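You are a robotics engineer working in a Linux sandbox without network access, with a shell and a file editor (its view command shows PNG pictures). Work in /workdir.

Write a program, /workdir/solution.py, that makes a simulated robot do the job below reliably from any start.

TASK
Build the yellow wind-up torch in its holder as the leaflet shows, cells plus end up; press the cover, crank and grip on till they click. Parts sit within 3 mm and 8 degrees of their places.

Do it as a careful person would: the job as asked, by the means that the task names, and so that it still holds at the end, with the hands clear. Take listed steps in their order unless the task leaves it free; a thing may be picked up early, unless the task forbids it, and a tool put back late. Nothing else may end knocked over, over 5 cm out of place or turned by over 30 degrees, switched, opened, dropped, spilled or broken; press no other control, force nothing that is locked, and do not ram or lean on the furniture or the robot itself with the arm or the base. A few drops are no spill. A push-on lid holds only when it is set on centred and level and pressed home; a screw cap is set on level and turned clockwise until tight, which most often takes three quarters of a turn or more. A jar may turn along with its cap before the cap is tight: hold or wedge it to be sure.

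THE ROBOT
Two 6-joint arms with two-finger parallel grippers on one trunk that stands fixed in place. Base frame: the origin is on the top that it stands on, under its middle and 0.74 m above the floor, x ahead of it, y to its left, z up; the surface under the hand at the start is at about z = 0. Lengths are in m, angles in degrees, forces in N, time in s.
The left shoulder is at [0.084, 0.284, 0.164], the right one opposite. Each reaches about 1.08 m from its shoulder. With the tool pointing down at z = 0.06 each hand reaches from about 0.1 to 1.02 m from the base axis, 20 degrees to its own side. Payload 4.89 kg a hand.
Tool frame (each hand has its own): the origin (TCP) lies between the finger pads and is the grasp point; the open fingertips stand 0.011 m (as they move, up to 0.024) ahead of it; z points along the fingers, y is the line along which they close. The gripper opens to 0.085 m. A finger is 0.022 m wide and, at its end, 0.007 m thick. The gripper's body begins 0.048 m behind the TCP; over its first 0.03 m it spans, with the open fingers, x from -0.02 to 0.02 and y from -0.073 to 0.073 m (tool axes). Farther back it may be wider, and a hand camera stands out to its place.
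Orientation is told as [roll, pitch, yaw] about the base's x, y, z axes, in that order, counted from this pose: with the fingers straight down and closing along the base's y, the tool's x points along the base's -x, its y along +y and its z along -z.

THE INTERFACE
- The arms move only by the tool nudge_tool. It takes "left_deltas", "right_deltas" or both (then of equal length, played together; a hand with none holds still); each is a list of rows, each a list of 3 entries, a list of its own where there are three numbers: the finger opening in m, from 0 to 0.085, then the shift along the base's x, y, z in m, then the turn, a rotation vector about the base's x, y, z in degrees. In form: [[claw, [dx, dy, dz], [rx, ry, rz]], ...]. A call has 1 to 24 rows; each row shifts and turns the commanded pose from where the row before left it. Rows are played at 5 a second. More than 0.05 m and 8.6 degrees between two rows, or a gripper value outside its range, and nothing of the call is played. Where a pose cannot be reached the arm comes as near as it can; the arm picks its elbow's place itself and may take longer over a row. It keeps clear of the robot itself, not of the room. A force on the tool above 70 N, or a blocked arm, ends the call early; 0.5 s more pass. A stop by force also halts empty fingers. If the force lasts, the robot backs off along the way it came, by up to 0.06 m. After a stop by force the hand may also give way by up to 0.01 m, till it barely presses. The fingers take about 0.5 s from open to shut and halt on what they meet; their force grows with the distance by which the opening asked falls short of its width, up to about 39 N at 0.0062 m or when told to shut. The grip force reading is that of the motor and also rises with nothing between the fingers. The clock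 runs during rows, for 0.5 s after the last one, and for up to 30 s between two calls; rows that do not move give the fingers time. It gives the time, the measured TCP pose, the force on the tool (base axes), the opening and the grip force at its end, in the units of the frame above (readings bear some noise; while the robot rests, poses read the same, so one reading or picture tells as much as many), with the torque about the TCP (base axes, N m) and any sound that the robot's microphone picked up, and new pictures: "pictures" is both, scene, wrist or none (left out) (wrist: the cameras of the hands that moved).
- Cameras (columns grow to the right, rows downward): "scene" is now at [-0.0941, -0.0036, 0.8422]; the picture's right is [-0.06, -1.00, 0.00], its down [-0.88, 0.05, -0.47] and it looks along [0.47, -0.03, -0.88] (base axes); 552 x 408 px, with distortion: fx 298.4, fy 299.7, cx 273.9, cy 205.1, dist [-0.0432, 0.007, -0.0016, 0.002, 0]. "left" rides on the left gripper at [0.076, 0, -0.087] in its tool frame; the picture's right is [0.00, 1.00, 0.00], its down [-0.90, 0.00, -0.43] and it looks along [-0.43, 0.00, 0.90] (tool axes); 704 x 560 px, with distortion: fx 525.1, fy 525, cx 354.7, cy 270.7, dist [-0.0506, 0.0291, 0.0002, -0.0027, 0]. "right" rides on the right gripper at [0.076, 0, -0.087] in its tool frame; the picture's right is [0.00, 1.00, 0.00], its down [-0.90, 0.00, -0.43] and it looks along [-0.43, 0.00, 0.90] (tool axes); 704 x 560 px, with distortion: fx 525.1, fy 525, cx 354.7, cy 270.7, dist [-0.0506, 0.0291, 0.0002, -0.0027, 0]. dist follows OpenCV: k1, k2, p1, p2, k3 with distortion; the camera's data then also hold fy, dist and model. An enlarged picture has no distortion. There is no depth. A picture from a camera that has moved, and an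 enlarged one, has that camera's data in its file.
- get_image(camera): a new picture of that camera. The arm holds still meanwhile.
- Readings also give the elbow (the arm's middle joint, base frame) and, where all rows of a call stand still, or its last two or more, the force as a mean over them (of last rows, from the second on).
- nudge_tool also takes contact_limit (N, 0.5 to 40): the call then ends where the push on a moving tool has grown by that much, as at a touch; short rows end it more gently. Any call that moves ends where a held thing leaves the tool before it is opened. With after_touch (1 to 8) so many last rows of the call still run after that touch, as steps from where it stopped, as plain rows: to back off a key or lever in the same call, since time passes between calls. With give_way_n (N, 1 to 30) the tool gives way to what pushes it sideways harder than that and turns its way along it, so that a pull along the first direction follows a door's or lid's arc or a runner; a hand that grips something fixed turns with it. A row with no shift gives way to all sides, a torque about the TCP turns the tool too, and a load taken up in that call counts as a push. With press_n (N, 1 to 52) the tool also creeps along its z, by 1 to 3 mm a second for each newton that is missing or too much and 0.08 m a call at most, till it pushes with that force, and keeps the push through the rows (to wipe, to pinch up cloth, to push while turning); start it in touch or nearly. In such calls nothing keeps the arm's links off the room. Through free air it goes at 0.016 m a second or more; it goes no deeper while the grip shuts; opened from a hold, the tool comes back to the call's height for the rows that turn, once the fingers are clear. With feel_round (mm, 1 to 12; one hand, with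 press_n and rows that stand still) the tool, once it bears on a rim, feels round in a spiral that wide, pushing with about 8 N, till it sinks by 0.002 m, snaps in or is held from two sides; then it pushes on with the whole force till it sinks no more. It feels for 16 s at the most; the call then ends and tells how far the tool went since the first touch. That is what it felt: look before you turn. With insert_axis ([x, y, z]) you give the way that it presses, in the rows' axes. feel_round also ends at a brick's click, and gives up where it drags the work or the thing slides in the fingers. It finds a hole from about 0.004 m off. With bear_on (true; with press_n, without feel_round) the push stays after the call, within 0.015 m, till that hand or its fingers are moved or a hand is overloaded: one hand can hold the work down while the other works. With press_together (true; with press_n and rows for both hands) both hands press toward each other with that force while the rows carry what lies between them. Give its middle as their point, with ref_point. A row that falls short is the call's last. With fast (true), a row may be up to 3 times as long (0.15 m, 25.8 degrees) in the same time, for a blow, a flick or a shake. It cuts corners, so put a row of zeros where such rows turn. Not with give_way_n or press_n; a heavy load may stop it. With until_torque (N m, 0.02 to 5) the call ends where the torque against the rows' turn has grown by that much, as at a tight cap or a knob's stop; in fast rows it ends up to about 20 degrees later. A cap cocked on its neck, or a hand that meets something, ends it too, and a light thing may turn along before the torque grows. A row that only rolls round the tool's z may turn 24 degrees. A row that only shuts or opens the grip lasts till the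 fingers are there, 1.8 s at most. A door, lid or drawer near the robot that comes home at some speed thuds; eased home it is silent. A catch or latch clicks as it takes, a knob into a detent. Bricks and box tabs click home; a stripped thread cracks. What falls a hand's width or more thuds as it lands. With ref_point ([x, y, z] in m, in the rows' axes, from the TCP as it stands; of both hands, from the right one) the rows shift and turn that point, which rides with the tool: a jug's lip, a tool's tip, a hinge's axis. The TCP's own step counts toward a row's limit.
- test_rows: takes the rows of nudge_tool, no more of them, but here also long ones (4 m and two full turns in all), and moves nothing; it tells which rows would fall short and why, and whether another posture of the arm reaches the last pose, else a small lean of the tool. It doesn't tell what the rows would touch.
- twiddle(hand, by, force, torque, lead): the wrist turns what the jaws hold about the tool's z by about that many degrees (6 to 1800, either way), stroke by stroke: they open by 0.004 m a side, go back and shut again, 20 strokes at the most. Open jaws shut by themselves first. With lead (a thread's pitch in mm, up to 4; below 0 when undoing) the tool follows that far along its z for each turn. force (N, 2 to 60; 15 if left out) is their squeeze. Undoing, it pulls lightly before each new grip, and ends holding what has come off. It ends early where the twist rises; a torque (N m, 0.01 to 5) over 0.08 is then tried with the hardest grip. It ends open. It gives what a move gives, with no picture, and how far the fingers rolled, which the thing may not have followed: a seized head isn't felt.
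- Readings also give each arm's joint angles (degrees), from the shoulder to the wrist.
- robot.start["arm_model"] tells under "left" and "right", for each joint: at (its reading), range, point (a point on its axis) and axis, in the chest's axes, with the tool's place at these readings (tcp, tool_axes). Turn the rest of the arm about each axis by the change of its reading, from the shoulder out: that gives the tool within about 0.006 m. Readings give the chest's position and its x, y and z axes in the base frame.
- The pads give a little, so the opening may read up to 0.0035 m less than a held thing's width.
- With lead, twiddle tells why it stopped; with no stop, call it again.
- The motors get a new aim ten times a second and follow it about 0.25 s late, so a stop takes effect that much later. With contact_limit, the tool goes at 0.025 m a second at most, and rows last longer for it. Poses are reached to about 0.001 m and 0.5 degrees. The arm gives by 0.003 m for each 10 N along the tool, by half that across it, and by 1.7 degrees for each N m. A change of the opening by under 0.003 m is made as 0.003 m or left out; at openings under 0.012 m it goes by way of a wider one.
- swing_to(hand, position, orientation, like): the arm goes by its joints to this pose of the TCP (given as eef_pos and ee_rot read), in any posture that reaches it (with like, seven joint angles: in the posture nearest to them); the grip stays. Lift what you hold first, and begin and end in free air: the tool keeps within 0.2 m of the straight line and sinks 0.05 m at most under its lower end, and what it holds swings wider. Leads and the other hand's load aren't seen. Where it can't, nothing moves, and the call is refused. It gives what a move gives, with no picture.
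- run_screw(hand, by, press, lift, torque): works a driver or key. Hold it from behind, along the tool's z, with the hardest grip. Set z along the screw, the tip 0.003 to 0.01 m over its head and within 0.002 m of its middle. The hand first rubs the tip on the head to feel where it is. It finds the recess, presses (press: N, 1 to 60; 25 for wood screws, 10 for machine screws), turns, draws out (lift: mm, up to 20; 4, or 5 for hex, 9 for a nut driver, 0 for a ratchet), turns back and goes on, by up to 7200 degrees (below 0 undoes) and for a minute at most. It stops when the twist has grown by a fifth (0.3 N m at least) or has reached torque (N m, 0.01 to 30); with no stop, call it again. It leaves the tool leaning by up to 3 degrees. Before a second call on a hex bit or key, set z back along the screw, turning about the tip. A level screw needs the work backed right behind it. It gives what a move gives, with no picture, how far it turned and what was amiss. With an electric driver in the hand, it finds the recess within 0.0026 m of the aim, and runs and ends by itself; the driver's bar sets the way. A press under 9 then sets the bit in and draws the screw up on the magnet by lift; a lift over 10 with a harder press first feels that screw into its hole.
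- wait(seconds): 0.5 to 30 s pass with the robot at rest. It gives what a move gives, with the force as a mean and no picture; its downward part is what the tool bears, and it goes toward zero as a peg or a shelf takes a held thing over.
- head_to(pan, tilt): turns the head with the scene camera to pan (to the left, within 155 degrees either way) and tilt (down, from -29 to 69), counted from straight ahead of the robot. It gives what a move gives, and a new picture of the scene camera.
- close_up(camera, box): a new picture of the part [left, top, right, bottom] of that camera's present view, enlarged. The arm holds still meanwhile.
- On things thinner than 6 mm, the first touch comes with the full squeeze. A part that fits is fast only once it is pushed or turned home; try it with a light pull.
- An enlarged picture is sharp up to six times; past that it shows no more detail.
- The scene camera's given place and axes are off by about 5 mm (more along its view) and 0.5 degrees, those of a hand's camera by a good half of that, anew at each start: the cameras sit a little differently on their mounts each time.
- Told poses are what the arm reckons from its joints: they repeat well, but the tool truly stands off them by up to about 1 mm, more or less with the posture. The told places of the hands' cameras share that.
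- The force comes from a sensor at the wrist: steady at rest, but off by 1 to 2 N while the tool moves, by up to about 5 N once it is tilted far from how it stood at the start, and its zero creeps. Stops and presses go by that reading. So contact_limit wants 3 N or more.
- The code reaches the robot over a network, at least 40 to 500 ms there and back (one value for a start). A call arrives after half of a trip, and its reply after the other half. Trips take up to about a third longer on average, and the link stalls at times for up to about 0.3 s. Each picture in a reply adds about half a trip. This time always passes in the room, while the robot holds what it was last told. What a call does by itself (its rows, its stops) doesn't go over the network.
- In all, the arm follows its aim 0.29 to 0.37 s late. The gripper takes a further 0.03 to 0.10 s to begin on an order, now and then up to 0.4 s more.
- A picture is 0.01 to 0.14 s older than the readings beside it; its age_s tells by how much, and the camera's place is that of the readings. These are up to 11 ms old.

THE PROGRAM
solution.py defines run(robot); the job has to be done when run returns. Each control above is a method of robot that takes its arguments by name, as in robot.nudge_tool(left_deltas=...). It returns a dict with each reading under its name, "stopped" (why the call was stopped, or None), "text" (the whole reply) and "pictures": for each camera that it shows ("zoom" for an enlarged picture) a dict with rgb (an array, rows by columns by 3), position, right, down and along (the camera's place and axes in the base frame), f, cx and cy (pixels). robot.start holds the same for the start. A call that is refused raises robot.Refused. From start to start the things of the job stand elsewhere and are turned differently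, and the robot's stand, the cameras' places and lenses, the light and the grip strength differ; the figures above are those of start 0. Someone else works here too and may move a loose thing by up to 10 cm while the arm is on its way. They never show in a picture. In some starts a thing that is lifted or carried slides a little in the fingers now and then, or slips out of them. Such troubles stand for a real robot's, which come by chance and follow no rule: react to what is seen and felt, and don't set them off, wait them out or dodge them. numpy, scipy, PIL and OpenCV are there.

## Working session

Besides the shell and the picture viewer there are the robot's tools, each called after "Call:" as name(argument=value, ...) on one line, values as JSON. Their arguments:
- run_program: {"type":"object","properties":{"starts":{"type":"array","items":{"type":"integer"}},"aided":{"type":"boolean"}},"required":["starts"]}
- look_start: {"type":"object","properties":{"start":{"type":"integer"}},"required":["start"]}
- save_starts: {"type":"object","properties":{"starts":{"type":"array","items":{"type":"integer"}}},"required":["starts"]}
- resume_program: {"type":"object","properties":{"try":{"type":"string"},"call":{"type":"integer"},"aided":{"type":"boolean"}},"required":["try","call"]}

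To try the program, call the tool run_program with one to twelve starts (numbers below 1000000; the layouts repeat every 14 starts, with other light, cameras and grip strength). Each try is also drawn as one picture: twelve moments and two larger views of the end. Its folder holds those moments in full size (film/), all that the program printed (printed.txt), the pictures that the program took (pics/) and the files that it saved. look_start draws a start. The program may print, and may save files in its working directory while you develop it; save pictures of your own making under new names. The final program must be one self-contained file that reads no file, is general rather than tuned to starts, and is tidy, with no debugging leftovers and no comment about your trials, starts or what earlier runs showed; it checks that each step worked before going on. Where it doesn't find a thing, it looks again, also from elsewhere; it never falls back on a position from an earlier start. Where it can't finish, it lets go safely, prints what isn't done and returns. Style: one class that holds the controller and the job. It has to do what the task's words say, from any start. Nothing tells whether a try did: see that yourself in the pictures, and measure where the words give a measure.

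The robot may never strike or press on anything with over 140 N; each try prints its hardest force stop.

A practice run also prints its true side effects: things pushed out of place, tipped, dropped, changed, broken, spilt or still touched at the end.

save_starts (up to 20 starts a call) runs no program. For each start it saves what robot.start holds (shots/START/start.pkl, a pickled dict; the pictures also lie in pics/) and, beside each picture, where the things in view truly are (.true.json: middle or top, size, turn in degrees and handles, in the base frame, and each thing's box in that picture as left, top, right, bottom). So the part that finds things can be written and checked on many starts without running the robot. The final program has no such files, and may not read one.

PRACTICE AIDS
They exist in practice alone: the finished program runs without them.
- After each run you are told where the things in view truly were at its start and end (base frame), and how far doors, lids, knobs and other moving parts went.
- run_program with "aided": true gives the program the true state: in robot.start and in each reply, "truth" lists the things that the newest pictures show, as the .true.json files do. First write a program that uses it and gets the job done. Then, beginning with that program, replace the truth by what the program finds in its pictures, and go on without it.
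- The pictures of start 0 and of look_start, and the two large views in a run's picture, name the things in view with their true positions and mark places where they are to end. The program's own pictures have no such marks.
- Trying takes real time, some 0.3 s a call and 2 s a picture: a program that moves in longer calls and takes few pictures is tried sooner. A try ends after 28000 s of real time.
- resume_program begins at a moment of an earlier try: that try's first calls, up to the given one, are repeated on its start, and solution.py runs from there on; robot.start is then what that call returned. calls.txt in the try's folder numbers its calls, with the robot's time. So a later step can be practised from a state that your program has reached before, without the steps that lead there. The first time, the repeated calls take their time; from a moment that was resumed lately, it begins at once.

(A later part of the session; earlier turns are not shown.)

```bash
cd /workdir; cat src/10_head.py src/20_arm.py src/30_shapes.py
```

```text
"""Builds the wind-up torch in its holder, step by step as the leaflet shows.

Poses are 4 x 4 matrices in the base frame. A hand's frame has its origin at the TCP, z up along
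the fingers and y along their closing line. One arm works while the other is parked out of the way.
"""
import itertools
from types import SimpleNamespace

import cv2
import numpy as np
from scipy import ndimage
from scipy.optimize import least_squares
from scipy.spatial.transform import Rotation

MM = 0.001
UP = np.array([0.0, 0.0, 1.0])
HANDS = ("left", "right")


def frame(position=(0, 0, 0), yaw=0.0, pitch=0.0, roll=0.0):
    pose = np.eye(4)
    pose[:3, :3] = Rotation.from_euler("xyz", [roll, pitch, yaw], degrees=True).as_matrix()
    pose[:3, 3] = position
    return pose


def moved(pose, shift):
    result = pose.copy()
    result[:3, 3] += shift
    return result


def apply(pose, points):
    return np.asarray(points) @ pose[:3, :3].T + pose[:3, 3]


def inverse(pose):
    return np.linalg.inv(pose)


def yaw_of(pose):
    return np.degrees(np.arctan2(pose[1, 0], pose[0, 0]))


def tilt_of(pose):
    return np.degrees(np.arccos(np.clip(pose[2, 2], -1, 1)))


def wrapped(angle, period=360.0):
    return (angle + period / 2) % period - period / 2


def unit(vectors):
    return vectors / (np.linalg.norm(vectors, axis=-1, keepdims=True) + 1e-12)


def difference(pose, goal):
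    """The shift and the rotation vector (degrees) that take pose to goal."""
    turn = Rotation.from_matrix(goal[:3, :3] @ pose[:3, :3].T).as_rotvec(degrees=True)
    return goal[:3, 3] - pose[:3, 3], turn


# The arms. The right one is described; the left one is its mirror image. A "state" of an arm is
# (x, y, z of the TCP, pitch of the last link, fifth joint, sixth joint): it fixes the posture too.

MIRROR = {"left": np.array([1.0, -1.0, 1.0]), "right": np.ones(3)}
ARM_BASE = np.array([0.06, -0.42, 0.164])
UPPER_ARM, FOREARM, WRIST_OFFSET, WRIST_LINK, HAND_LENGTH = 0.425, 0.392, 0.134, 0.1, 0.242
JOINT_LIMITS = np.array([[-165, -90, 6, -64.5, -165, -172], [165, 108, 161, 270, 165, 172]])
PARKED = np.array([85.0, 0.0, 12.0, 12.0, 90.0, 0.0])
FULL_OPENING = 0.085

# Joint waypoints from the parked pose down to the middle of the table: wrist outward, wrist flipped.
WAY_OUT = {False: np.array([[42, 0, 58, 35, 90, 0], [52, 0, 128, 128, 90, 0]], float),
           True: np.array([[42, 0, 58, 35, 90, 0], [35, 0, 85, -62, -90, 0], [40, 0, 102, -62, -90, 0],
                           [41, 11, 114, -55, -90, 0]], float)}


def tip_depth(opening):
    """How far the fingertips stand beyond the TCP at an opening."""
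    return np.sqrt(0.0572 ** 2 - (opening / 2 - 0.0052) ** 2) - 0.0330


def arm_links(hand, joints):
    """Capsules (from, to, radius) of the arm and the hand's poses, for rows of joint angles."""
    j = np.radians(np.atleast_2d(joints)).T[:, :, None]
    out = np.hstack([np.cos(j[0]), np.sin(j[0]), 0 * j[0]])
    side = np.cross(UP, out)

    def along(angle):
        return np.sin(angle) * out + np.cos(angle) * UP

    base = ARM_BASE + 0 * out
    elbow = base + UPPER_ARM * along(j[1])
    wrist = elbow + FOREARM * along(j[1] + j[2])
    pitch = j[1] + j[2] - j[3]
    link = along(pitch + np.pi / 2)
    knuckle = wrist + WRIST_OFFSET * side
    flange = knuckle + WRIST_LINK * link
    z = np.sin(j[4]) * along(pitch) - np.cos(j[4]) * side
    x = np.cos(j[5]) * link - np.sin(j[5]) * np.cross(z, link)
    mirror = MIRROR[hand]
    poses = np.tile(np.eye(4), (len(out), 1, 1))
    poses[:, :3, :3] = np.stack([x, np.cross(z, x), z], axis=2) * np.outer(mirror, mirror)
    poses[:, :3, 3] = (flange - HAND_LENGTH * z) * mirror
    capsules = [(base, base + 0.145 * side, 0.066), (base + 0.138 * side, elbow + 0.138 * side, 0.052),
                (elbow + 0.005 * side, elbow + 0.16 * side, 0.062), (elbow, wrist, 0.046),
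                (wrist - 0.015 * side, knuckle, 0.044), (knuckle - 0.02 * link, flange, 0.044),
                (flange + 0.02 * z, flange - 0.14 * z, 0.042)]
    return [(a * mirror, b * mirror, r) for a, b, r in capsules], poses


def state_from_joints(hand, joints):
    position = arm_links(hand, joints)[1][0, :3, 3]
    return np.array([*position, joints[1] + joints[2] - joints[3], joints[4], joints[5]])


def joints_from_states(hand, states):
    """Rows of joint angles; NaN where a state is out of reach."""
    states = np.atleast_2d(states)
    x, y, z = (states[:, :3] * MIRROR[hand] - ARM_BASE).T
    pitch, fifth = np.radians(states[:, 3:5]).T
    lateral = WRIST_OFFSET + HAND_LENGTH * np.cos(fifth)
    with np.errstate(invalid="ignore"):
        out = np.sqrt(x * x + y * y - lateral ** 2)
        first = np.arctan2(y, x) - np.arctan2(lateral, out)
        out = out + HAND_LENGTH * np.sin(fifth) * np.sin(pitch) - WRIST_LINK * np.cos(pitch)
        up = z + HAND_LENGTH * np.sin(fifth) * np.cos(pitch) + WRIST_LINK * np.sin(pitch)
        bend = np.arccos((out ** 2 + up ** 2 - UPPER_ARM ** 2 - FOREARM ** 2) / (2 * UPPER_ARM * FOREARM))
    lean = np.arctan2(out, up) - np.arctan2(FOREARM * np.sin(bend), UPPER_ARM + FOREARM * np.cos(bend))
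    joints = np.column_stack([np.degrees([first, lean, bend, lean + bend - pitch]).T, states[:, 4:]])
    joints[~((joints >= JOINT_LIMITS[0]) & (joints <= JOINT_LIMITS[1])).all(axis=1)] = np.nan
    return joints


def state_from_pose(hand, pose, flipped):
    """The state that reaches a pose with the wrist outward or, if flipped, folded inward."""
    mirror = MIRROR[hand]
    x, _, z = (pose[:3, :3] * np.outer(mirror, mirror)).T
    flange = pose[:3, 3] * mirror + HAND_LENGTH * z - ARM_BASE
    first = np.arctan2(flange[1], flange[0]) - np.arcsin(min(1, WRIST_OFFSET / np.hypot(*flange[:2])))
    out = np.array([np.cos(first), np.sin(first), 0])
    side = np.cross(UP, out)
    fifth = np.arccos(-z @ side) * (-1 if flipped else 1)
    upright = (z + np.cos(fifth) * side) / np.sin(fifth)
    link = np.cross(side, upright)
    pitch = wrapped(np.degrees(np.arctan2(upright @ out, upright[2])) - 90) + 90
    sixth = -np.arctan2(x @ np.cross(z, link), x @ link)
    return np.array([*pose[:3, 3], pitch, np.degrees(fifth), np.degrees(sixth)])


def hand_spheres(opening):
    """Rows of x, y, z, radius in the hand's frame that cover the fingers, knuckles and camera."""
    tip, half = -tip_depth(opening), opening / 2
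    spheres = [(-0.082, 0, 0.103, 0.03), (-0.05, 0, 0.125, 0.025), (0.036, 0, 0.1, 0.026)]
    coupler = np.linspace((half + 0.026, tip + 0.049), (0.058 + 0.04 * opening, 0.063 + 0.26 * opening), 4)
    for side in (-1, 1):
        spheres += [(x, side * (half + 0.0036), tip + z, 0.0042)
                    for x in (-0.0075, 0, 0.0075) for z in (0.0036, 0.013, 0.023)]
        spheres += [(0, side * (half + 0.009), tip + 0.013, 0.007), (0, side * (half + 0.012), tip + 0.027, 0.009),
                    (0, side * 0.021, 0.073, 0.023)]
        spheres += [(x, side * y, z, 0.009) for x in (-0.007, 0.007) for y, z in [(half + 0.007, tip + 0.042), *coupler]]
    return np.array(spheres)


def capsule_spheres(capsules, count=7):
    share = np.linspace(0, 1, count)[None, :, None]
    centres = np.concatenate([a[:, None] + share * (b - a)[:, None] for a, b, _ in capsules], axis=1)
    return centres, np.repeat([r for _, _, r in capsules], count)


def slab(pose, size, rounding=0.0, margin=0.0):
    """An obstacle: a box about a pose whose four upright edges are rounded."""
    return np.array([*inverse(pose)[:3].ravel(), *(np.array(size) / 2), rounding, margin])


def rod(start, end, radius, margin=0.0):
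    start, end = np.array(start, float), np.array(end, float)
    pose = frame((start + end) / 2)
    pose[:3, :3] = Rotation.align_vectors([end - start], [UP])[0].as_matrix()
    return slab(pose, (2 * radius, 2 * radius, np.linalg.norm(end - start)), radius, margin)


def slab_distances(slabs, points):
    """Signed distances, less the margins, of points (..., 3) from each slab: (..., slabs)."""
    slabs = np.asarray(slabs)
    into = slabs[:, :12].reshape(-1, 4)
    local = np.abs(points @ into[:, :3].T + into[:, 3]).reshape(*points.shape[:-1], len(slabs), 3)
    x, y, z = np.moveaxis(local - slabs[:, 12:15], -1, 0)
    x, y = x + slabs[:, 15], y + slabs[:, 15]
    flat = np.hypot(np.maximum(x, 0), np.maximum(y, 0)) + np.minimum(np.maximum(x, y), 0) - slabs[:, 15]
    return np.hypot(np.maximum(flat, 0), np.maximum(z, 0)) + np.minimum(np.maximum(flat, z), 0) - slabs[:, 16]


def fixed_obstacles():
    """The mast and the arms' feet, and the bounds of the bay, which is taken as walled all round."""
    obstacles = [rod((0, 0, 0), (0, 0, 0.058), 0.05, 0.006), rod((0, 0, 0), (0, 0, 0.09), 0.04, 0.006),
                 slab(frame((-0.018, 0, 0.096)), (0.174, 0.053, 0.021), 0.004, 0.004),
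                 slab(frame((-0.075, 0, 0.11)), (0.066, 0.066, 0.04), 0.03, 0.008),
                 rod((0, 0, 0.1), (-0.14, 0, 0.84), 0.018, 0.01),
                 slab(frame((-0.13, 0, 0.87)), (0.16, 0.13, 0.12), 0, 0.01),
                 slab(frame((0.735, 0, 0)), (0.2, 4, 4), 0, 0.015), slab(frame((-0.45, 0, 0)), (0.2, 4, 4), 0, 0.02)]
    for side in (-1, 1):
        obstacles += [slab(frame((0, side * 0.655, 0)), (4, 0.2, 4), 0, 0.012),
                      slab(frame((0.55, side * 0.42, 0)), (0.22, 0.3, 0.28), 0, 0.01)]
    return obstacles




# Shapes, given in mm. Each is a mesh: its edges (two ends and the two faces' normals) and triangles.

def circle(radius, count=36):
    angles = np.linspace(0, 2 * np.pi, count, endpoint=False)
    return radius * np.column_stack([np.cos(angles), np.sin(angles)])


def rectangle(length, width):
    return np.array([(1, 1), (-1, 1), (-1, -1), (1, -1)]) * (length / 2, width / 2)


def torch_outline(inset=0.0):
    corners = []
    for quarter, corner in enumerate(rectangle(145, 56)):
        radius = 6.0 if corner[0] > 0 else 14.0
        arc = np.roll(circle(max(radius - inset, 0.5), 24), -6 * quarter, axis=0)[:7]
        corners.append(corner - np.sign(corner) * max(radius, inset + 0.5) + arc)
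    return np.vstack(corners)


def loft(levels, at=(0, 0)):
    """The skin over a series of (outline, height), running up the outside and on inward."""
    rings = MM * np.array([np.column_stack([outline + at, np.full(len(outline), z)]) for outline, z in levels])
    ahead = np.roll(rings, -1, axis=1)
    normals = unit(unit(np.cross(ahead[1:] - rings[:-1], rings[1:] - ahead[:-1]) * 1e6))
    below = np.concatenate([0 * normals[:1] - UP, normals])
    above = np.concatenate([normals, 0 * normals[:1] - UP])
    edges = np.concatenate([np.stack([rings, ahead, below, above], axis=2),
                            np.stack([rings[:-1], rings[1:], np.roll(normals, 1, axis=1), normals], axis=2)])
    triangles = np.concatenate([np.stack([rings[:-1], ahead[:-1], ahead[1:]], axis=2),
                                np.stack([rings[:-1], ahead[1:], rings[1:]], axis=2)])
    return SimpleNamespace(edges=edges.reshape(-1, 4, 3), triangles=triangles.reshape(-1, 3, 3))


def prism(outline, low, high, at=(0, 0)):
    return loft([(outline, low), (outline, high), (0 * outline + outline.mean(axis=0), high)], at)


def lathe(profile, at=(0, 0), count=36):
    return loft([(circle(radius, count), z) for radius, z in profile], at)


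def block(levels, at=(0, 0)):
    """A closed loft over rectangles, given as (length, width, height)."""
    levels = [*levels, (0, 0, levels[-1][2])]
    return loft([(rectangle(length, width), z) for length, width, z in levels], at)


def joined(*shapes):
    return SimpleNamespace(edges=np.concatenate([shape.edges for shape in shapes]),
                           triangles=np.concatenate([shape.triangles for shape in shapes]))


def placed(shape, pose):
    edges = shape.edges @ pose[:3, :3].T
    edges[:, :2] += pose[:3, 3]
    return SimpleNamespace(edges=edges, triangles=apply(pose, shape.triangles))


def cogs(teeth, low, high):
    """A toothed wheel, as the circles of its teeth's tips and roots."""
    return joined(*(prism(circle(0.3 * teeth + extra, 48), low, high) for extra in (0.65, -0.55)))


def cloud_of(shape):
    """Points about 2 mm apart on a shape's creases, and more sparsely on its faces."""
    start, end, first, second = np.moveaxis(shape.edges, 1, 0)
    counts = np.ceil(np.linalg.norm(end - start, axis=1) / (2 * MM) * ((first * second).sum(axis=1) < 0.87))
    points = [np.linspace(a, b, int(count) + 1) for a, b, count in zip(start, end, counts) if count]
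    a, b, c = np.moveaxis(shape.triangles, 1, 0)
    areas = np.linalg.norm(np.cross(b - a, c - a), axis=1) / 2
    random = np.random.default_rng(0)
    faces = shape.triangles[random.choice(len(areas), int(areas.sum() / 12e-6), p=areas / areas.sum())]
    points = np.vstack([*points, np.einsum("ni,nij->nj", random.dirichlet([1, 1, 1], len(faces)), faces)])
    return points[np.unique(np.rint(points / MM), axis=0, return_index=True)[1]]


# A finger's pad, carrier and knuckle: half width, inner and outer face from the pad's face, height over
# the tip, and how the outer face slopes from there.
FINGER = np.array([(11, 0, 7.2, 0, 0), (7.5, 6, 10.2, 3.5, 470), (15, 0, 33, 33, 0)]) * MM


def finger_distances(points, narrowest, widest):
    """Signed distances of points in the hand's frame from the fingers, between two openings."""
    x, y, z = np.abs(points[:, :1]), np.abs(points[:, 1:2]), points[:, 2:] + tip_depth(narrowest)
    half_width, inner, outer, rise, slope = FINGER.T
    beyond = y - widest / 2 - outer - slope * np.maximum(z - rise, 0)
    gaps = np.stack([x - half_width, np.maximum(narrowest / 2 + inner - y, beyond), rise - z])
    return (np.linalg.norm(np.maximum(gaps, 0), axis=0) + np.minimum(gaps.max(axis=0), 0)).min(axis=1)


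def finger_triangles(opening):
    half, tip = opening / MM / 2, -tip_depth(opening) / MM
    return np.concatenate([
        prism(rectangle(2 * half_width, outer - inner + 4 * (slope > 0)), tip + rise, 70,
              (0, side * (half + (inner + outer) / 2 + 2 * (slope > 0)))).triangles
        for half_width, inner, outer, rise, slope in FINGER / MM for side in (-1, 1)])
```

```bash
cd /workdir; cat src/35_parts.py src/40_vision.py
```

```text
# The things of the job. Each one's frame has its origin on its underside and x toward the lens end.

PINS = {"white gear": (-42.0, 6.4, 14), "blue gear": (-24.4, -5.3, 18), "red gear": (-3.4, 4.1, 22)}
CELL_ROWS = (16.4, -16.4, 0)


def holder_shape():
    lugs = [block([(16, 8.8, 8), (16, 8.8, 13.4), (13.2, 5.8, 16.4)], (x, y))
            for x in (55.5, -48.5) for y in (32.8, -32.8)]
    lugs += [block([(8.8, 20, 8), (8.8, 20, 13.4), (5.8, 17.2, 16.4)], (x, 0)) for x in (77.3, -77.3)]
    return joined(block([(200, 96, 0), (200, 96, 6.5), (198.6, 94.8, 8)]), *lugs,
                  prism(np.array([(39.5, -39), (20, -32), (20, -46)]), 8, 8.2))


def case_shape():
    def rib(x, y, length, width, top, lead=1.4):
        narrowed = [max(size - 1.2 * lead / 1.4, 0.4) for size in (length, width)]
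        return block([(length, width, 3), (length, width, top - lead), (*narrowed, top)], (x, y))

    shapes = [loft([(torch_outline(), 0), (torch_outline(), 11), (torch_outline(3), 11), (torch_outline(3), 3)]),
              lathe([(14.4, 3), (14.4, 8), (13.2, 8), (12.4, 6.5), (12.4, 3)], (-54.5, -8)),
              rib(34.3, 0, 1.7, 28, 9), rib(45, 0, 2.3, 28, 9), rib(62.3, 0, 1.5, 28, 9), rib(-68, 8.5, 2.8, 8, 17, 2.8)]
    shapes += [lathe([(3.8, 3), (3.8, z), (1.5, z), (1.5, z + 8), (0.6, z + 9.6), (0, z + 9.6)], (x, y), 18)
               for x, y, z in PINS.values()]
    for y in CELL_ROWS:
        shapes += [lathe([(8.65, 3), (8.65, 9), (7.42, 9), (7.42, 3)], (24.5, y), 24),
                   prism(circle(4, 18), 3, 3.1, (24.5, y))]
    for side in (-1, 1):
        shapes += [rib(39.5, side * 18.55, 8, 2.3, 9), rib(54, side * 19.55, 13, 2.3, 9),
                   rib(66.4, side * 20.7, 5.9, 2.5, 16, 2.4), rib(-10.5, side * 23.4, 8, 2.8, 17, 2.8),
                   rib(39.5, side * 23.4, 8, 2.8, 17, 2.8)]
    return joined(*shapes)


def gear_shape(teeth):
    return joined(cogs(teeth, 0, 3), cogs(17, 3, 12), prism(circle(1.72), 11.9, 12))


def crank_shape():
    end = np.roll(circle(6, 24), 8, axis=0)[:17] + (30, 0)
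    return joined(lathe([(8, 0), (8, 10.35), (7, 11.4), (0, 11.4)]), prism(np.vstack([(4, -5), end, (4, 5)]), 0, 7),
                  lathe([(2.5, 7), (2.5, 14), (1.35, 15.2), (0, 15.2)], (30, 0), 18))


def kind(shape, period=0, host="case", seat=(0, 0, 0), entry=0, holds=(), push=12, clicks=False):
    """period: the turn that looks the same (0 if round). seat: its place on its host. entry: how far above
    that place it first meets its guides. holds: x, fingertip height, width, and the hand's yaw (None for any)."""
    cloud = cloud_of(shape)
    return SimpleNamespace(shape=shape, cloud=cloud, low=cloud.min(axis=0), high=cloud.max(axis=0), period=period,
                           host=host, seat=frame(MM * np.array(seat)), entry=entry * MM, push=push, clicks=clicks,
                           holds=[SimpleNamespace(x=x * MM, height=height * MM, width=width * MM, yaw=yaw)
                                  for x, height, width, yaw in holds])


CELL = joined(lathe([(6.4, 0), (7.15, 0.75), (7.15, 14.9), (6.45, 15.6), (2, 15.6), (2, 17.1), (0, 17.1)]),
              lathe([(7.16, 10.8), (7.16, 10.81)]))
CELLS = [f"cell {number}" for number in (1, 2, 3)]
KINDS = {
    "holder": kind(holder_shape(), 360, None),
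    "rest": kind(joined(prism(rectangle(68, 52), 0, 4),
                        *(block([(3.2, 25, 4), (3.2, 25, 7.5), (1.8, 24, 9)], (x, 0)) for x in (-26, -14, 15.2, 24.8))),
                 360, None),
    "case": kind(case_shape(), 360, "holder", (0, 0, 8), 8.4, [(x, 2.5, 56, 0) for x in (0, 18, -18, -27, 34)]),
    **{name: kind(CELL, seat=(24.5, y, 3), entry=6, holds=[(0, 7.5, 14, None), (0, 9.3, 14, None)], push=30)
       for name, y in zip(CELLS, CELL_ROWS)},
    "dynamo": kind(joined(lathe([(11.4, 0), (12.1, 0.8), (12.1, 9.3), (11.5, 10), (0, 10)]), cogs(13, 10, 20)),
                   seat=(-54.5, -8, 3), entry=5, holds=[(0, 11.8, 8, None)], push=25),
    "white gear": kind(gear_shape(50), seat=PINS["white gear"], entry=9.6, holds=[(0, 5, 10, None)]),
    "blue gear": kind(gear_shape(53), seat=PINS["blue gear"], entry=9.6, holds=[(0, 5, 10, None)]),
    "red gear": kind(joined(cogs(59, 0, 3), lathe([(5.8, 3), (5.8, 10), (3.75, 10), (3.75, 23), (2.5, 25), (0, 25)])),
                     seat=PINS["red gear"], entry=9.6, holds=[(0, 4.7, 11.5, None)]),
    "board": kind(joined(prism(rectangle(8, 34), 0, 7), prism(rectangle(1.6, 33), 7, 20), prism(rectangle(8, 10), 16, 22),
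                         lathe([(1.6, 22), (1.6, 26.8), (0.8, 28), (0, 28)], count=18)),
                  180, seat=(39.5, 0, 3), entry=6, holds=[(0, 17.9, 8, 90)]),
    "button": kind(lathe([(5, 0), (5, 15.5), (3.2, 17.5), (0, 17.5)]), host="board", seat=(0, 0, 22), entry=6,
                   holds=[(0, 5, 10, None)]),
    "lens": kind(joined(prism(rectangle(5.6, 38), 0, 26.4), prism(rectangle(5.65, 38.05), 26.4, 28)), 180,
                 seat=(66.3, 0, 3), entry=13, holds=[(0, 16, 5.6, 90), (0, 17, 38, 0)]),
    "reflector": kind(joined(prism(rectangle(14.8, 36), 0, 26), prism(np.array([(5.3, 0), (-4.7, 7.1), (-4.7, -7.1)]), 26, 26.1)),
                      360, seat=(53.9, 0, 3), entry=6, holds=[(-3, 16, 36, 0)]),
    "cover": kind(joined(loft([(torch_outline(), 0), (torch_outline(), 26.2), (torch_outline(0.6), 27), (0 * torch_outline(), 27)]),
                         prism(circle(5.2), 26.9, 27.05, PINS["red gear"][:2]), prism(circle(6.2), 26.9, 27.05, (39.5, 0))),
                  360, seat=(0, 0, 11), entry=12, holds=[(x, 8, 56, 0) for x in (0, 20, -20, 40, -45)], push=48, clicks=True),
    "crank": kind(crank_shape(), 360, "cover", (*PINS["red gear"][:2], 28), 8, [(0, 2.5, 16, 0)], 48, True),
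    "grip": kind(lathe([(7, 0), (7, 14), (5.5, 15.5), (0, 15.5)]), host="crank", seat=(30, 0, 7), entry=8.2,
                 holds=[(0, 4, 14, None)], push=48, clicks=True),
}
STEPS = [name for name, entry in KINDS.items() if entry.host]
HOVER, TAKING_PLAY, LEAVING_PLAY = 0.05, 0.012, 0.004


# Fitting shapes to pictures by their edges.

def make_view(rgb, camera, focal, centre):
    """A picture without distortion, with its camera's pose and its colour gradients."""
    image = cv2.GaussianBlur(np.sqrt(rgb.astype(np.float32) + 4), (0, 0), 0.9)
    image *= 10 / np.median(image)
    slopes = [cv2.Sobel(image, cv2.CV_32F, dx, 1 - dx, scale=1 / 8) for dx in (1, 0)]
    return SimpleNamespace(rgb=rgb, camera=camera, focal=focal, centre=np.array(centre), slopes=slopes, hidden=[],
                           faint=max(0.03, 2.5 * float(np.median(np.linalg.norm(slopes[0], axis=2)))))


def reduced(view, factor):
    rgb = cv2.resize(view.rgb, None, fx=1 / factor, fy=1 / factor, interpolation=cv2.INTER_AREA)
    result = make_view(rgb, view.camera, view.focal / factor, (view.centre + 0.5) / factor - 0.5)
    result.hidden = view.hidden
    return result


def project(view, points):
    local = apply(inverse(view.camera), points)
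    return local[..., :2] / np.maximum(local[..., 2:], MM) * view.focal + view.centre


def back_project(view, pixel, height):
    ray = view.camera[:3, :3] @ np.append((pixel - view.centre) / view.focal, 1)
    return view.camera[:3, 3] + ray * (height - view.camera[2, 3]) / ray[2]


def pixel_size(view, point):
    return np.linalg.norm(point - view.camera[:3, 3]) / view.focal


def in_picture(view, pixels):
    return ((pixels > 3) & (pixels < np.array(view.rgb.shape[1::-1]) - 4)).all(axis=-1)


def sample(image, pixels):
    pixels = np.asarray(pixels, np.float32)
    return cv2.remap(image, pixels[..., 0], pixels[..., 1], cv2.INTER_LINEAR, borderMode=cv2.BORDER_CONSTANT)


def unhidden(eye, points, triangles):
    corners, rays = triangles - eye, points - eye
    corners = corners[np.abs(np.linalg.det(corners)) > 1e-13]
    u, v, w = np.linalg.inv(corners).transpose(2, 0, 1) @ rays.T
    return ~((np.minimum(np.minimum(u, v), w) >= 0) & (u + v + w > 1 + 0.3 * MM / np.linalg.norm(rays, axis=1))).any(0)


def edge_marks(view, shape, pose, count=500):
    """Points, in the shape's frame, along the creases and outlines that the view should show."""
    eye = apply(inverse(pose), view.camera[:3, 3])
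    start, end, first, second = np.moveaxis(shape.edges, 1, 0)
    facing = [((eye - start) * normal).sum(axis=1) > 0 for normal in (first, second)]
    outline = facing[0] != facing[1]
    index = np.flatnonzero(outline | (facing[0] & ((first * second).sum(axis=1) < 0.87)))
    ends = project(view, apply(pose, shape.edges[index, :2]))
    lengths = np.linalg.norm(ends[:, 1] - ends[:, 0], axis=1)
    near = (ends.max(axis=1) > 0).all(axis=1) & (ends.min(axis=1) < view.rgb.shape[1::-1]).all(axis=1)
    sums = np.cumsum(np.append(0, lengths * near))
    spots = np.arange(0.5, sums[-1], max(sums[-1] / count, 1.5))
    which = np.searchsorted(sums, spots) - 1
    index, share = index[which], (spots - sums[which]) / lengths[which]
    points = start[index] + share[:, None] * (end - start)[index]
    tangents = unit(ends[which, 1] - ends[which, 0])
    triangles = np.concatenate([shape.triangles, *(apply(inverse(pose), other) for other in view.hidden)])
    seen = in_picture(view, project(view, apply(pose, points))) & unhidden(eye, points, triangles)
    return SimpleNamespace(points=points[seen], normals=tangents[seen, ::-1] * (1, -1), index=index[seen],
                           share=share[seen], weights=np.where(outline[index[seen]], 1.0, 0.6))


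def edge_strength(slopes, normals):
    """How strongly the picture changes along the normals, and not across them."""
    x, y = normals[..., :1], normals[..., 1:]
    return np.maximum(np.linalg.norm(slopes[0] * x + slopes[1] * y, axis=-1)
                      - np.linalg.norm(slopes[1] * x - slopes[0] * y, axis=-1), 0)


def edge_offsets(view, marks, pose, reach):
    """For each mark the way in pixels to the likeliest edge, its weight, and the pixels per metre of shift."""
    points = apply(pose, marks.points)
    pixels = project(view, points)
    steps = np.arange(-reach - 1, reach + 2)
    spots = pixels[:, None] + steps[:, None] * marks.normals[:, None]
    strength = edge_strength([sample(slope, spots) for slope in view.slopes], marks.normals[:, None])
    before, middle, after = strength[:, :-2], strength[:, 1:-1], strength[:, 2:]
    clarity = middle ** 2 / (middle ** 2 + (2 * view.faint) ** 2) * ((middle > before) & (middle >= after))
    best = np.arange(len(points)), (clarity * np.exp(-(steps[1:-1] / reach) ** 2)).argmax(axis=1)
    bend = np.minimum(before[best] - 2 * middle[best] + after[best], -1e-9)
    offsets = steps[1:-1][best[1]] + np.clip(0.5 * (before[best] - after[best]) / bend, -0.5, 0.5)
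    depth = (points - view.camera[:3, 3]) @ view.camera[:3, 2]
    gain = np.column_stack([marks.normals * view.focal, -((pixels - view.centre) * marks.normals).sum(axis=1)])
    weights = marks.weights * clarity[best] / (1 + (offsets / (0.4 * reach)) ** 2) ** 2
    return SimpleNamespace(points=points, offsets=offsets, weights=weights, clarity=clarity[best],
                           gain=gain @ view.camera[:3, :3].T / depth[:, None])


def twisted(pose, twist):
    """A pose after a small shift and turn (radians) in its own axes."""
    change = frame(twist[:3])
    change[:3, :3] = Rotation.from_rotvec(twist[3:]).as_matrix()
    return pose @ change


def twist_gain(found, pose):
    axes = pose[:3, :3]
    return np.hstack([found.gain @ axes, np.cross(found.points - pose[:3, 3], found.gain) @ axes])


def support(views, shape, pose):
    """The share of a shape's visible edges that the views bear out."""
    hits = total = 1e-9
    for view in views:
        marks = edge_marks(view, shape, pose)
        if len(marks.points):
            found = edge_offsets(view, marks, pose, 3)
            hits += marks.weights @ (found.clarity * np.exp(-(found.offsets / 1.5) ** 2))
            total += marks.weights.sum()
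    return hits / max(total, 20)


def refine(views, shape, pose, spread, reaches=(6, 4, 3, 2, 2)):
    """Draws a pose onto the views' edges; spread (mm, degrees; own axes) is how freely it may move."""
    scale = np.array(spread, float) * np.repeat([MM, np.pi / 180], 3)
    total = np.zeros(6)
    for round_, reach in enumerate(np.repeat(reaches, 2)):
        if round_ % 4 == 0:
            marks = [edge_marks(view, shape, pose) for view in views]
        matrix, vector = 40 * np.eye(6), -40 * total
        for view, mark in zip(views, marks):
            if len(mark.points):
                found = edge_offsets(view, mark, pose, reach)
                gain = twist_gain(found, pose) * scale
                matrix += gain.T @ (gain * found.weights[:, None])
                vector += gain.T @ (found.offsets * found.weights)
        step = np.linalg.solve(matrix, vector)
        total += step
        pose = twisted(pose, step * scale)
    return pose


def edge_maps(view, directions=12):
    if not hasattr(view, "maps"):
        maps = []
        for normal in circle(1, 2 * directions)[:directions].astype(np.float32):
            strength = edge_strength(view.slopes, normal)
            clarity = strength ** 2 / (strength ** 2 + (2 * view.faint) ** 2)
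            maps.append(clarity * strength / (cv2.dilate(strength, np.ones((3, 3))) + 1e-6))
        view.maps = np.array(maps)
    return view.maps


def search(view, shape, poses, reach):
    """The best of some poses after shifting each one level by up to reach (m), and its score."""
    size = pixel_size(view, poses[0][:3, 3])
    if reach / size > 45:
        return search(reduced(view, 2), shape, poses, reach)
    span = int(np.ceil(reach / size))
    maps = np.pad(edge_maps(view), ((0, 0), (span, span), (span, span)), constant_values=0.1)
    best = poses[0], 0.0
    for pose in poses:
        marks = edge_marks(view, shape, pose, 300)
        if len(marks.points) < 20:
            continue
        points = apply(pose, marks.points)
        bins = np.rint(np.arctan2(marks.normals[:, 1], marks.normals[:, 0]) / np.pi * len(maps)).astype(int) % len(maps)
        scores = sum(weight * maps[k, v:v + 2 * span + 1, u:u + 2 * span + 1]
                     for (u, v), k, weight in zip(np.rint(project(view, points)).astype(int), bins, marks.weights))
        scores = cv2.GaussianBlur(scores, (0, 0), 0.7) / marks.weights.sum()
        if scores.max() > best[1]:
            shift = np.array(np.unravel_index(scores.argmax(), scores.shape))[::-1] - span
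            middle = points.mean(axis=0)
            best = moved(pose, back_project(view, project(view, middle) + shift, middle[2]) - middle), scores.max()
    return best


def settle(view, shape, pose, spread):
    """From a rough pose to an exact one, first in a coarser copy of the view."""
    factor = 0.25 * MM / pixel_size(view, pose[:3, 3])
    if factor > 1.5:
        pose = refine([reduced(view, factor)], shape, pose, spread, (4, 3))
    pose = search(view, shape, [pose], 0.8 * MM)[0]
    return refine([view], shape, pose, spread, (4, 3, 2, 2))


def fit_mount(views, shape, poses):
    """The level pose of a thing and the change of the camera's mount that suit all views of it."""
    scale = np.array([3 * MM] * 3 + [0.007] * 3 + [MM * 10, MM * 10, 0, 0, 0, 0.03])
    middle = frame([*np.mean([pose[:2, 3] for pose in poses], axis=0), 0], yaw_of(poses[0]))
    marks = [edge_marks(view, shape, pose) for view, pose in zip(views, poses)]
    found = [edge_offsets(view, mark, pose, 2) for view, mark, pose in zip(views, marks, poses)]

    def misfit(values):
        change, pose = twisted(np.eye(4), values[:6] * scale[:6]), twisted(middle, values[6:] * scale[6:])
        errors = [values]
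        for view, mark, edges in zip(views, marks, found):
            points = apply(view.camera @ inverse(view.camera @ change) @ pose, mark.points)
            shifts = ((project(view, points) - project(view, edges.points)) * mark.normals).sum(axis=1)
            errors.append(0.5 * np.sqrt(edges.weights) * (shifts - edges.offsets))
        return np.concatenate(errors)

    values = least_squares(misfit, np.zeros(12)).x * scale
    return twisted(middle, values[6:]), twisted(np.eye(4), values[:6])


def camera_of(picture):
    camera = frame(picture["position"])
    camera[:3, :3] = Rotation.from_matrix(np.transpose([picture[k] for k in ("right", "down", "along")])).as_matrix()
    return camera


def enlarge(robot, name, lens, camera, points):
    """An enlarged view that holds some points, as far as the camera sees them."""
    size = np.array(lens["rgb"].shape[1::-1])
    pixels = project(SimpleNamespace(camera=camera, focal=lens["f"], centre=np.array([lens["cx"], lens["cy"]])), points)
    low, high = np.clip(pixels.min(axis=0), 0, size), np.clip(pixels.max(axis=0), 0, size)
    half = size / 2 * np.clip(((high - low + 8) / size).max(), 1 / (6 if name == "scene" else 3.5), 1)
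    middle = np.clip((low + high) / 2, half, size - half)
    picture = robot.close_up(camera=name, box=[int(v) for v in (*(middle - half), *(middle + half))])["pictures"]["zoom"]
    return make_view(picture["rgb"], camera, picture["f"], (picture["cx"], picture["cy"]))


def corners_of(name, margin=0.0):
    extra = np.array([margin, margin, 0])
    return np.array(list(itertools.product(*zip(KINDS[name].low - extra, KINDS[name].high + extra))))


def turns_of(name, limit):
    """Yaws within a limit, so close together that the thing's ends move by about 1.5 mm."""
    if not KINDS[name].period:
        return [0.0]
    step = np.degrees(1.5 * MM / np.abs(corners_of(name)[:, :2]).max())
    return step * np.arange(-round(limit / step), round(limit / step) + 1)


def likeness(view, name, pose):
    factor = 0.25 * MM / pixel_size(view, pose[:3, 3])
    return support([reduced(view, factor) if factor > 1.2 else view], KINDS[name].shape, pose)
```

```bash
cd /workdir; cat src/60_motion.py src/70_seeing.py src/80_job.py
```

```text
class TorchBuilder:
    """Finds the parts, plans the arms' motions and carries out the leaflet's steps."""

    def __init__(self, robot):
        self.robot = robot
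        self.reading = robot.start
        self.opening = {hand: FULL_OPENING for hand in HANDS}
        self.hand = None
        self.furniture = []
        self.random = np.random.default_rng(0)
        self.mounts = {hand: inverse(self.pose(hand)) @ camera_of(robot.start["pictures"][hand]) for hand in HANDS}
        self.calibrated = set()
        self.poses = {}
        self.held = self.in_hand = None

    # Readings

    def pose(self, hand=None):
        hand = hand or self.hand
        roll, pitch, yaw = self.reading[hand + "_ee_rot"]
        return frame(self.reading[hand + "_eef_pos"], yaw, pitch, roll)

    def joints(self, hand):
        return np.delete(self.reading[hand + "_joint angles"], 2)

    def state(self):
        return state_from_joints(self.hand, self.joints(self.hand))

    def flipped(self):
        return self.joints(self.hand)[4] < 0

    def force(self):
        return np.array(self.reading[self.hand + "_contact_force"])

    def width(self):
        return self.reading[self.hand + "_gripper_width"]

    # Planning

    def obstacles(self, hand, other_joints=PARKED):
        other = HANDS[hand == "left"]
        foot = ARM_BASE * MIRROR[other]
        result = fixed_obstacles() + self.furniture
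        result += [rod(foot * (1, 1, 0), foot * (1, 1, 1.45), 0.062, 0.006)]
        for start, end, radius in arm_links(other, other_joints)[0]:
            extra = 0.7 * radius * unit(end[0] - start[0])
            result.append(rod(start[0] - extra, end[0] + extra, radius, 0.008))
        tool = arm_links(other, other_joints)[1][0]
        result.append(slab(tool @ frame((-0.035, 0, 0.06)), (0.16, 0.15, 0.17), 0.03, 0.01))
        return result

    def clearance(self, hand, states, obstacles, low, spheres):
        """For each state the least gap between arm and obstacles; the low ones count for the hand only."""
        joints = joints_from_states(hand, states)
        gaps = np.full(len(joints), -1.0)
        valid = ~np.isnan(joints[:, 0])
        if valid.any():
            capsules, poses = arm_links(hand, joints[valid])
            arm, arm_radii = capsule_spheres(capsules)
            tool = np.einsum("nij,mj->nmi", poses[:, :3, :3], spheres[:, :3]) + poses[:, None, :3, 3]
            centres, radii = np.hstack([arm, tool]), np.hstack([arm_radii, spheres[:, 3]])
            foot = ARM_BASE * MIRROR[hand]
            low = [*low, rod(foot * (1, 1, 0), foot * (1, 1, 1.45), 0.062, 0.006)]
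            low += [rod(ARM_BASE * m * (1, 1, 0), ARM_BASE * m * (1, 1, 0.25), 0.076, 0.004) for m in MIRROR.values()]
            outer = (slab_distances(obstacles, centres).min(axis=2) - radii).min(axis=1)
            lower = (slab_distances(low, centres[:, 35:]).min(axis=2) - radii[35:]).min(axis=1)
            own = np.linalg.norm(centres[:, 35:, None] - arm[:, None, :14], axis=3)
            own = (own - radii[35:, None] - arm_radii[:14]).min(axis=(1, 2)) - 0.008
            gaps[valid] = np.minimum(np.minimum(outer, lower), own)
        return gaps

    @staticmethod
    def steps_between(start, end):
        change = np.abs(end - start)
        count = max(np.linalg.norm(change[:3]) / 0.012, change[3:5].max() / 2.5, change[5] / 7, 1)
        return np.linspace(start, end, int(np.ceil(count)) + 1)[1:]

    def route(self, goal, is_free, samples):
        """Corner states of a free path from the present state, found by two trees growing together."""
        weights = np.array([1, 1, 1, 0.005, 0.005, 0.0012])
        start = self.state()

        def reach(source, target):
            steps = self.steps_between(source, target)
            done = 0
            for first in range(0, len(steps), 12):
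                free = is_free(steps[first:first + 12])
                done += int(np.argmin(np.append(free, False)))
                if not free.all():
                    break
            return done == len(steps), steps[done - 1] if done else None

        if reach(start, goal)[0]:
            return [goal]
        trees = [[[start]], [[goal]]]
        for turn, target in enumerate(samples):
            joined = []
            for tree in trees[::1 if turn % 2 else -1]:
                branch = min(tree, key=lambda path: np.linalg.norm((path[-1] - target) * weights))
                arrived, last = reach(branch[-1], target)
                if last is None:
                    break
                tree.append(branch + [last])
                target = last
                joined.append(arrived)
            if len(joined) == 2 and joined[1]:
                path = trees[0][-1] + trees[1][-1][-2::-1]
                corners, index = [], 0
                while index < len(path) - 1:
                    index = next(k for k in range(len(path) - 1, index, -1)
                                 if k == index + 1 or reach(path[index], path[k])[0])
                    corners.append(path[index])
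                return corners
        return None

    # Moving

    def nudge(self, rows, **options):
        """Plays rows of (shift, turn) with the present opening; ends at the first stop."""
        rows = [[float(self.opening[self.hand]), [float(v) for v in shift], [float(v) for v in turn]]
                for shift, turn in rows]
        for first in range(0, len(rows), 24):
            self.reading = self.robot.nudge_tool(**{self.hand + "_deltas": rows[first:first + 24]}, **options)
            if self.reading["stopped"]:
                break
        return self.reading["stopped"]

    @staticmethod
    def rows_along(poses, step=0.04):
        rows = []
        for pose, following in zip(poses, poses[1:]):
            shift, turn = difference(pose, following)
            count = int(np.ceil(max(np.linalg.norm(shift) / step, np.linalg.norm(turn) / 8, 1e-6)))
            rows += [(shift / count, turn / count)] * count
        return rows

    def move(self, goal, step=0.04, **options):
        return self.nudge(self.rows_along([self.pose(), goal], step), **options)

    def rest(self, seconds=0.5):
        self.reading = self.robot.wait(seconds=seconds)

    def swing(self, hand, joints):
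        pose = arm_links(hand, joints)[1][0]
        self.reading = self.robot.swing_to(
            hand=hand, position=pose[:3, 3].tolist(), like=np.insert(joints, 2, 0).tolist(),
            orientation=Rotation.from_matrix(pose[:3, :3]).as_euler("xyz", degrees=True).tolist())
        if self.reading["stopped"]:
            raise RuntimeError(f"the {hand} arm was stopped: {self.reading['stopped']}")

    def swing_through(self, hand, waypoints):
        for joints in waypoints:
            start = self.joints(hand)
            change = np.abs(joints - start)
            count = int(np.ceil(max(change[4] / 61, change[:4].max() / 75, 1e-6)))
            for step in np.linspace(start, joints, count + 1)[1:]:
                self.swing(hand, step)

    def park_both(self):
        for hand in HANDS:
            self.swing_through(hand, [np.array([20, 0, 40, 40, 90, 0.0]), PARKED])

    def park(self):
        if self.hand:
            self.leave_table()
            self.swing_through(self.hand, [PARKED])
            self.hand = None

    def leave_table(self):
        way = WAY_OUT[self.flipped()]
        if not self.travel_to_state(state_from_joints(self.hand, way[-1])):
            raise RuntimeError(f"the {self.hand} arm found no way back from the table")
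        self.swing_through(self.hand, way[-2::-1])

    def use_arm(self, hand, flipped):
        """Brings an arm over the table in the given posture, after parking the other one."""
        if hand == self.hand and flipped == self.flipped():
            return
        if hand == self.hand:
            self.leave_table()
        else:
            self.park()
            self.hand = hand
            self.swing_through(hand, WAY_OUT[flipped][:1])
        self.swing_through(hand, WAY_OUT[flipped][1:])

    def travel(self, goal):
        return self.travel_to_state(state_from_pose(self.hand, goal, self.flipped()))

    def travel_to_state(self, goal):
        """Takes the working hand to a state along a free path; tells whether it got there."""
        hand, start = self.hand, self.state()
        obstacles, low = self.obstacles(hand), self.low_obstacles()
        spheres = np.vstack([hand_spheres(self.opening[hand]), self.load_spheres()])
        gaps = self.clearance(hand, [start, goal], obstacles, low, spheres)
        if gaps[1] < -0.004:
            return False
        least = min(0, *(gaps - 0.001))
        level = (180, -90) if self.flipped() else (0, 90)
        samples = self.random.uniform([-0.04, -0.34, 0.085, 0, 0, -170], [0.34, 0.34, 0.14, 0, 0, 170], (250, 6))
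        leans = np.array([level, level, start[3:5], goal[3:5]])
        samples[:, 3:5] = leans[self.random.integers(4, size=len(samples))]
        corners = self.route(goal, lambda states: self.clearance(hand, states, obstacles, low, spheres) >= least,
                             samples)
        if corners is None:
            return False
        states = [start]
        for corner in corners:
            steps = self.steps_between(states[-1], corner)
            stride = 1 if abs(corner[5] - states[-1][5]) > 4 * len(steps) else 2
            states += [*steps[::-stride][::-1], corner]
        poses = arm_links(hand, joints_from_states(hand, states[1:]))[1]
        if self.nudge(self.rows_along([self.pose(), *poses])):
            return False
        shift, turn = difference(self.pose(), poses[-1])
        return np.linalg.norm(shift) < 0.004 and np.linalg.norm(turn) < 2


    def glide(self, goal, step=0.04, **options):
        """Moves straight to a pose and trims away what is left over."""
        for _ in range(3):
            still = [(np.zeros(3), np.zeros(3))]
            if self.nudge(self.rows_along([self.pose(), goal], step) + still, **options):
                return False
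            shift, turn = difference(self.pose(), goal)
            if np.linalg.norm(shift) < 0.22 * MM and np.linalg.norm(turn) < 0.3:
                break
            options = {}
        return np.linalg.norm(shift) < 1.5 * MM

    def set_fingers(self, opening):
        self.opening[self.hand] = min(opening, FULL_OPENING)
        self.nudge([(np.zeros(3), np.zeros(3))] * 3)

    # Seeing with the hands' cameras

    def look(self, points, ignore=()):
        """A close-up of some points by the working hand's camera; other known things may hide parts of it."""
        camera = self.pose() @ self.mounts[self.hand]
        lens = self.robot.start["pictures"][self.hand]
        view = enlarge(self.robot, self.hand, lens, camera, points)
        view.hidden = [apply(self.pose(), finger_triangles(self.width()))]
        for name in self.poses:
            pose = self.pose_of(name)
            if name not in ignore and np.linalg.norm(pose[:2, 3] - np.mean(points, axis=0)[:2]) < 0.16:
                view.hidden.append(apply(pose, KINDS[name].shape.triangles))
        return view

    def pose_of(self, name):
        return self.pose() @ self.in_hand if name == self.held else self.poses[name]

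    def locate(self, name, reach, turn=0.0, spread=(2, 2, 0.3, 0.05, 0.05, 2), pose=None):
        """Looks for a thing within reach (m) and turn (degrees) of where it is thought to be."""
        shape = KINDS[name].shape
        pose = self.pose_of(name) if pose is None else pose
        view = self.look(apply(pose, corners_of(name, reach + 2 * MM)), [name])
        turns = turns_of(name, turn)
        pose = search(view, shape, [pose @ frame(yaw=yaw) for yaw in turns], reach)[0]
        pose = settle(view, shape, pose, np.array(spread) * (1, 1, 1, 1, 1, KINDS[name].period > 0))
        return pose, likeness(view, name, pose), view

    def calibrate(self):
        """Finds how the working hand's camera sits on its mount, from views of the holder all round."""
        shape, holder = KINDS["holder"].shape, self.poses["holder"]
        views, fits = [], []
        for yaw, height in ((0, 0.11), (90, 0.13), (150, 0.12), (-150, 0.12), (-90, 0.13), (180, 0.1)):
            goal = frame(holder[:3, 3] + (0, 0, height), yaw) @ frame((-0.025, 0, 0))
            if self.travel(goal):
                self.rest()
                pose, score, view = self.locate("holder", 0.016, 2, (4, 4, 4, 0.5, 0.5, 2))
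                self.note("calibrate", yaw, score, view, "holder", pose)
                if score > 0.3:
                    views.append(view)
                    fits.append(pose)
        if len(views) < 3:
            raise RuntimeError(f"the {self.hand} hand's camera does not see the holder")
        holder, change = fit_mount(views, shape, fits)
        self.mounts[self.hand] = self.mounts[self.hand] @ change
        self.calibrated.add(self.hand)
        return holder

    # Choosing how to hold a part

    def low_obstacles(self, ignore=()):
        """The table and the boxes round the things on it."""
        obstacles = [slab(frame((0.15, 0, -0.05)), (2, 2, 0.1))]
        for name, pose in self.poses.items():
            if name != self.held and name not in ignore:
                low, high = KINDS[name].low, KINDS[name].high
                obstacles.append(slab(pose @ frame((low + high) / 2), high - low, 0, 4 * MM))
        return obstacles

    def load_spheres(self):
        if not self.held:
            return np.zeros((0, 4))
        low, high = KINDS[self.held].low, KINDS[self.held].high
        axes = [np.linspace(a + 0.003, b - 0.003, int((b - a) / 0.025) + 2) for a, b in zip(low, high)]
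        points = apply(self.in_hand, list(itertools.product(*axes)))
        return np.column_stack([points, np.full(len(points), 0.004)])

    def finger_gaps(self, name, hands, narrowest, widest):
        """For poses of the hand, the least gap between the fingers and the other things."""
        middle = hands[0][:3, 3]
        points = np.vstack([apply(pose, KINDS[other].cloud) for other, pose in self.poses.items() if other != name])
        floor = min(hand[2, 3] for hand in hands) - tip_depth(narrowest) - 0.012
        points = points[(np.linalg.norm(points[:, :2] - middle[:2], axis=1) < 0.07 + widest / 2) & (points[:, 2] > floor)]
        return np.array([finger_distances(apply(inverse(hand), points), narrowest, widest).min(initial=0.01)
                         for hand in hands])

    def arm_gaps(self, hand, flipped, poses, opening, rise):
        """For poses of the hand, the arm's least gap there and on the way up from there, and its states."""
        states = [state_from_pose(hand, pose @ frame((0, 0, lift)), flipped) for pose in poses for lift in (0, rise / 2, rise)]
        gaps = self.clearance(hand, states, self.obstacles(hand), [], hand_spheres(opening))
        return gaps.reshape(-1, 3).min(axis=1), np.array(states[::3])

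    @staticmethod
    def grasp_pose(hold, yaw, tilt):
        """The hand's pose in a part's frame; a leaning hand holds it near the pads' lower corner."""
        corner = 0.007 * np.clip(tilt / 20, -1, 1)
        rise = (0.011 - abs(corner)) * abs(np.sin(np.radians(tilt)))
        return frame((hold.x, 0, hold.height + rise), yaw, tilt) @ frame((-corner, 0, tip_depth(hold.width)))

    def plans(self, name, goals, tilts=(0,)):
        """Ways to take a part and to set it at one of some goals, the best first."""
        entry, result = KINDS[name], []
        for hold, tilt in itertools.product(entry.holds, tilts):
            yaws = range(0, 360, 10) if hold.yaw is None else (hold.yaw, hold.yaw + 180)
            grasps = [self.grasp_pose(hold, yaw, tilt) for yaw in yaws]
            wide, loose = hold.width + TAKING_PLAY, hold.width + LEAVING_PLAY
            ends = [([self.poses[name] @ grasp for grasp in grasps], wide, HOVER)]
            ends += [([goal @ grasp for grasp in grasps], loose, HOVER) for goal in goals]
            gaps = [self.finger_gaps(name, poses, hold.width, opening) for poses, opening, _ in ends]
            for hand, flipped in itertools.product(HANDS, (False, True)):
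                costs = []
                for (poses, opening, rise), near in zip(ends, gaps):
                    far, states = self.arm_gaps(hand, flipped, poses, opening, rise)
                    cost = 12 * np.exp(-near / (1.2 * MM)) + 4 * np.exp(-far / 0.008) + (states[:, 5] / 150) ** 4
                    costs.append(np.where((near > 0.3 * MM) & (far > 0), cost, np.inf))
                change = 1.5 * flipped + 2 * (hand != self.hand or flipped != self.flipped()) + abs(tilt) / 10
                for i, (k, goal) in itertools.product(range(len(grasps)), enumerate(goals, 1)):
                    j = costs[k].argmin() if hold.yaw is None else i
                    cost = costs[0][i] + costs[k][j] + change + 0.3 * entry.holds.index(hold)
                    if np.isfinite(cost):
                        result.append(SimpleNamespace(cost=cost, hand=hand, flipped=flipped, hold=hold, grasp=grasps[i],
                                                      goal=goal, release=goal @ grasps[j]))
        return sorted(result, key=lambda plan: plan.cost)

    def seats(self, name):
        entry = KINDS[name]
        seat = self.poses[entry.host] @ entry.seat
        return [seat, seat @ frame(yaw=180)] if entry.period == 180 else [seat]
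```

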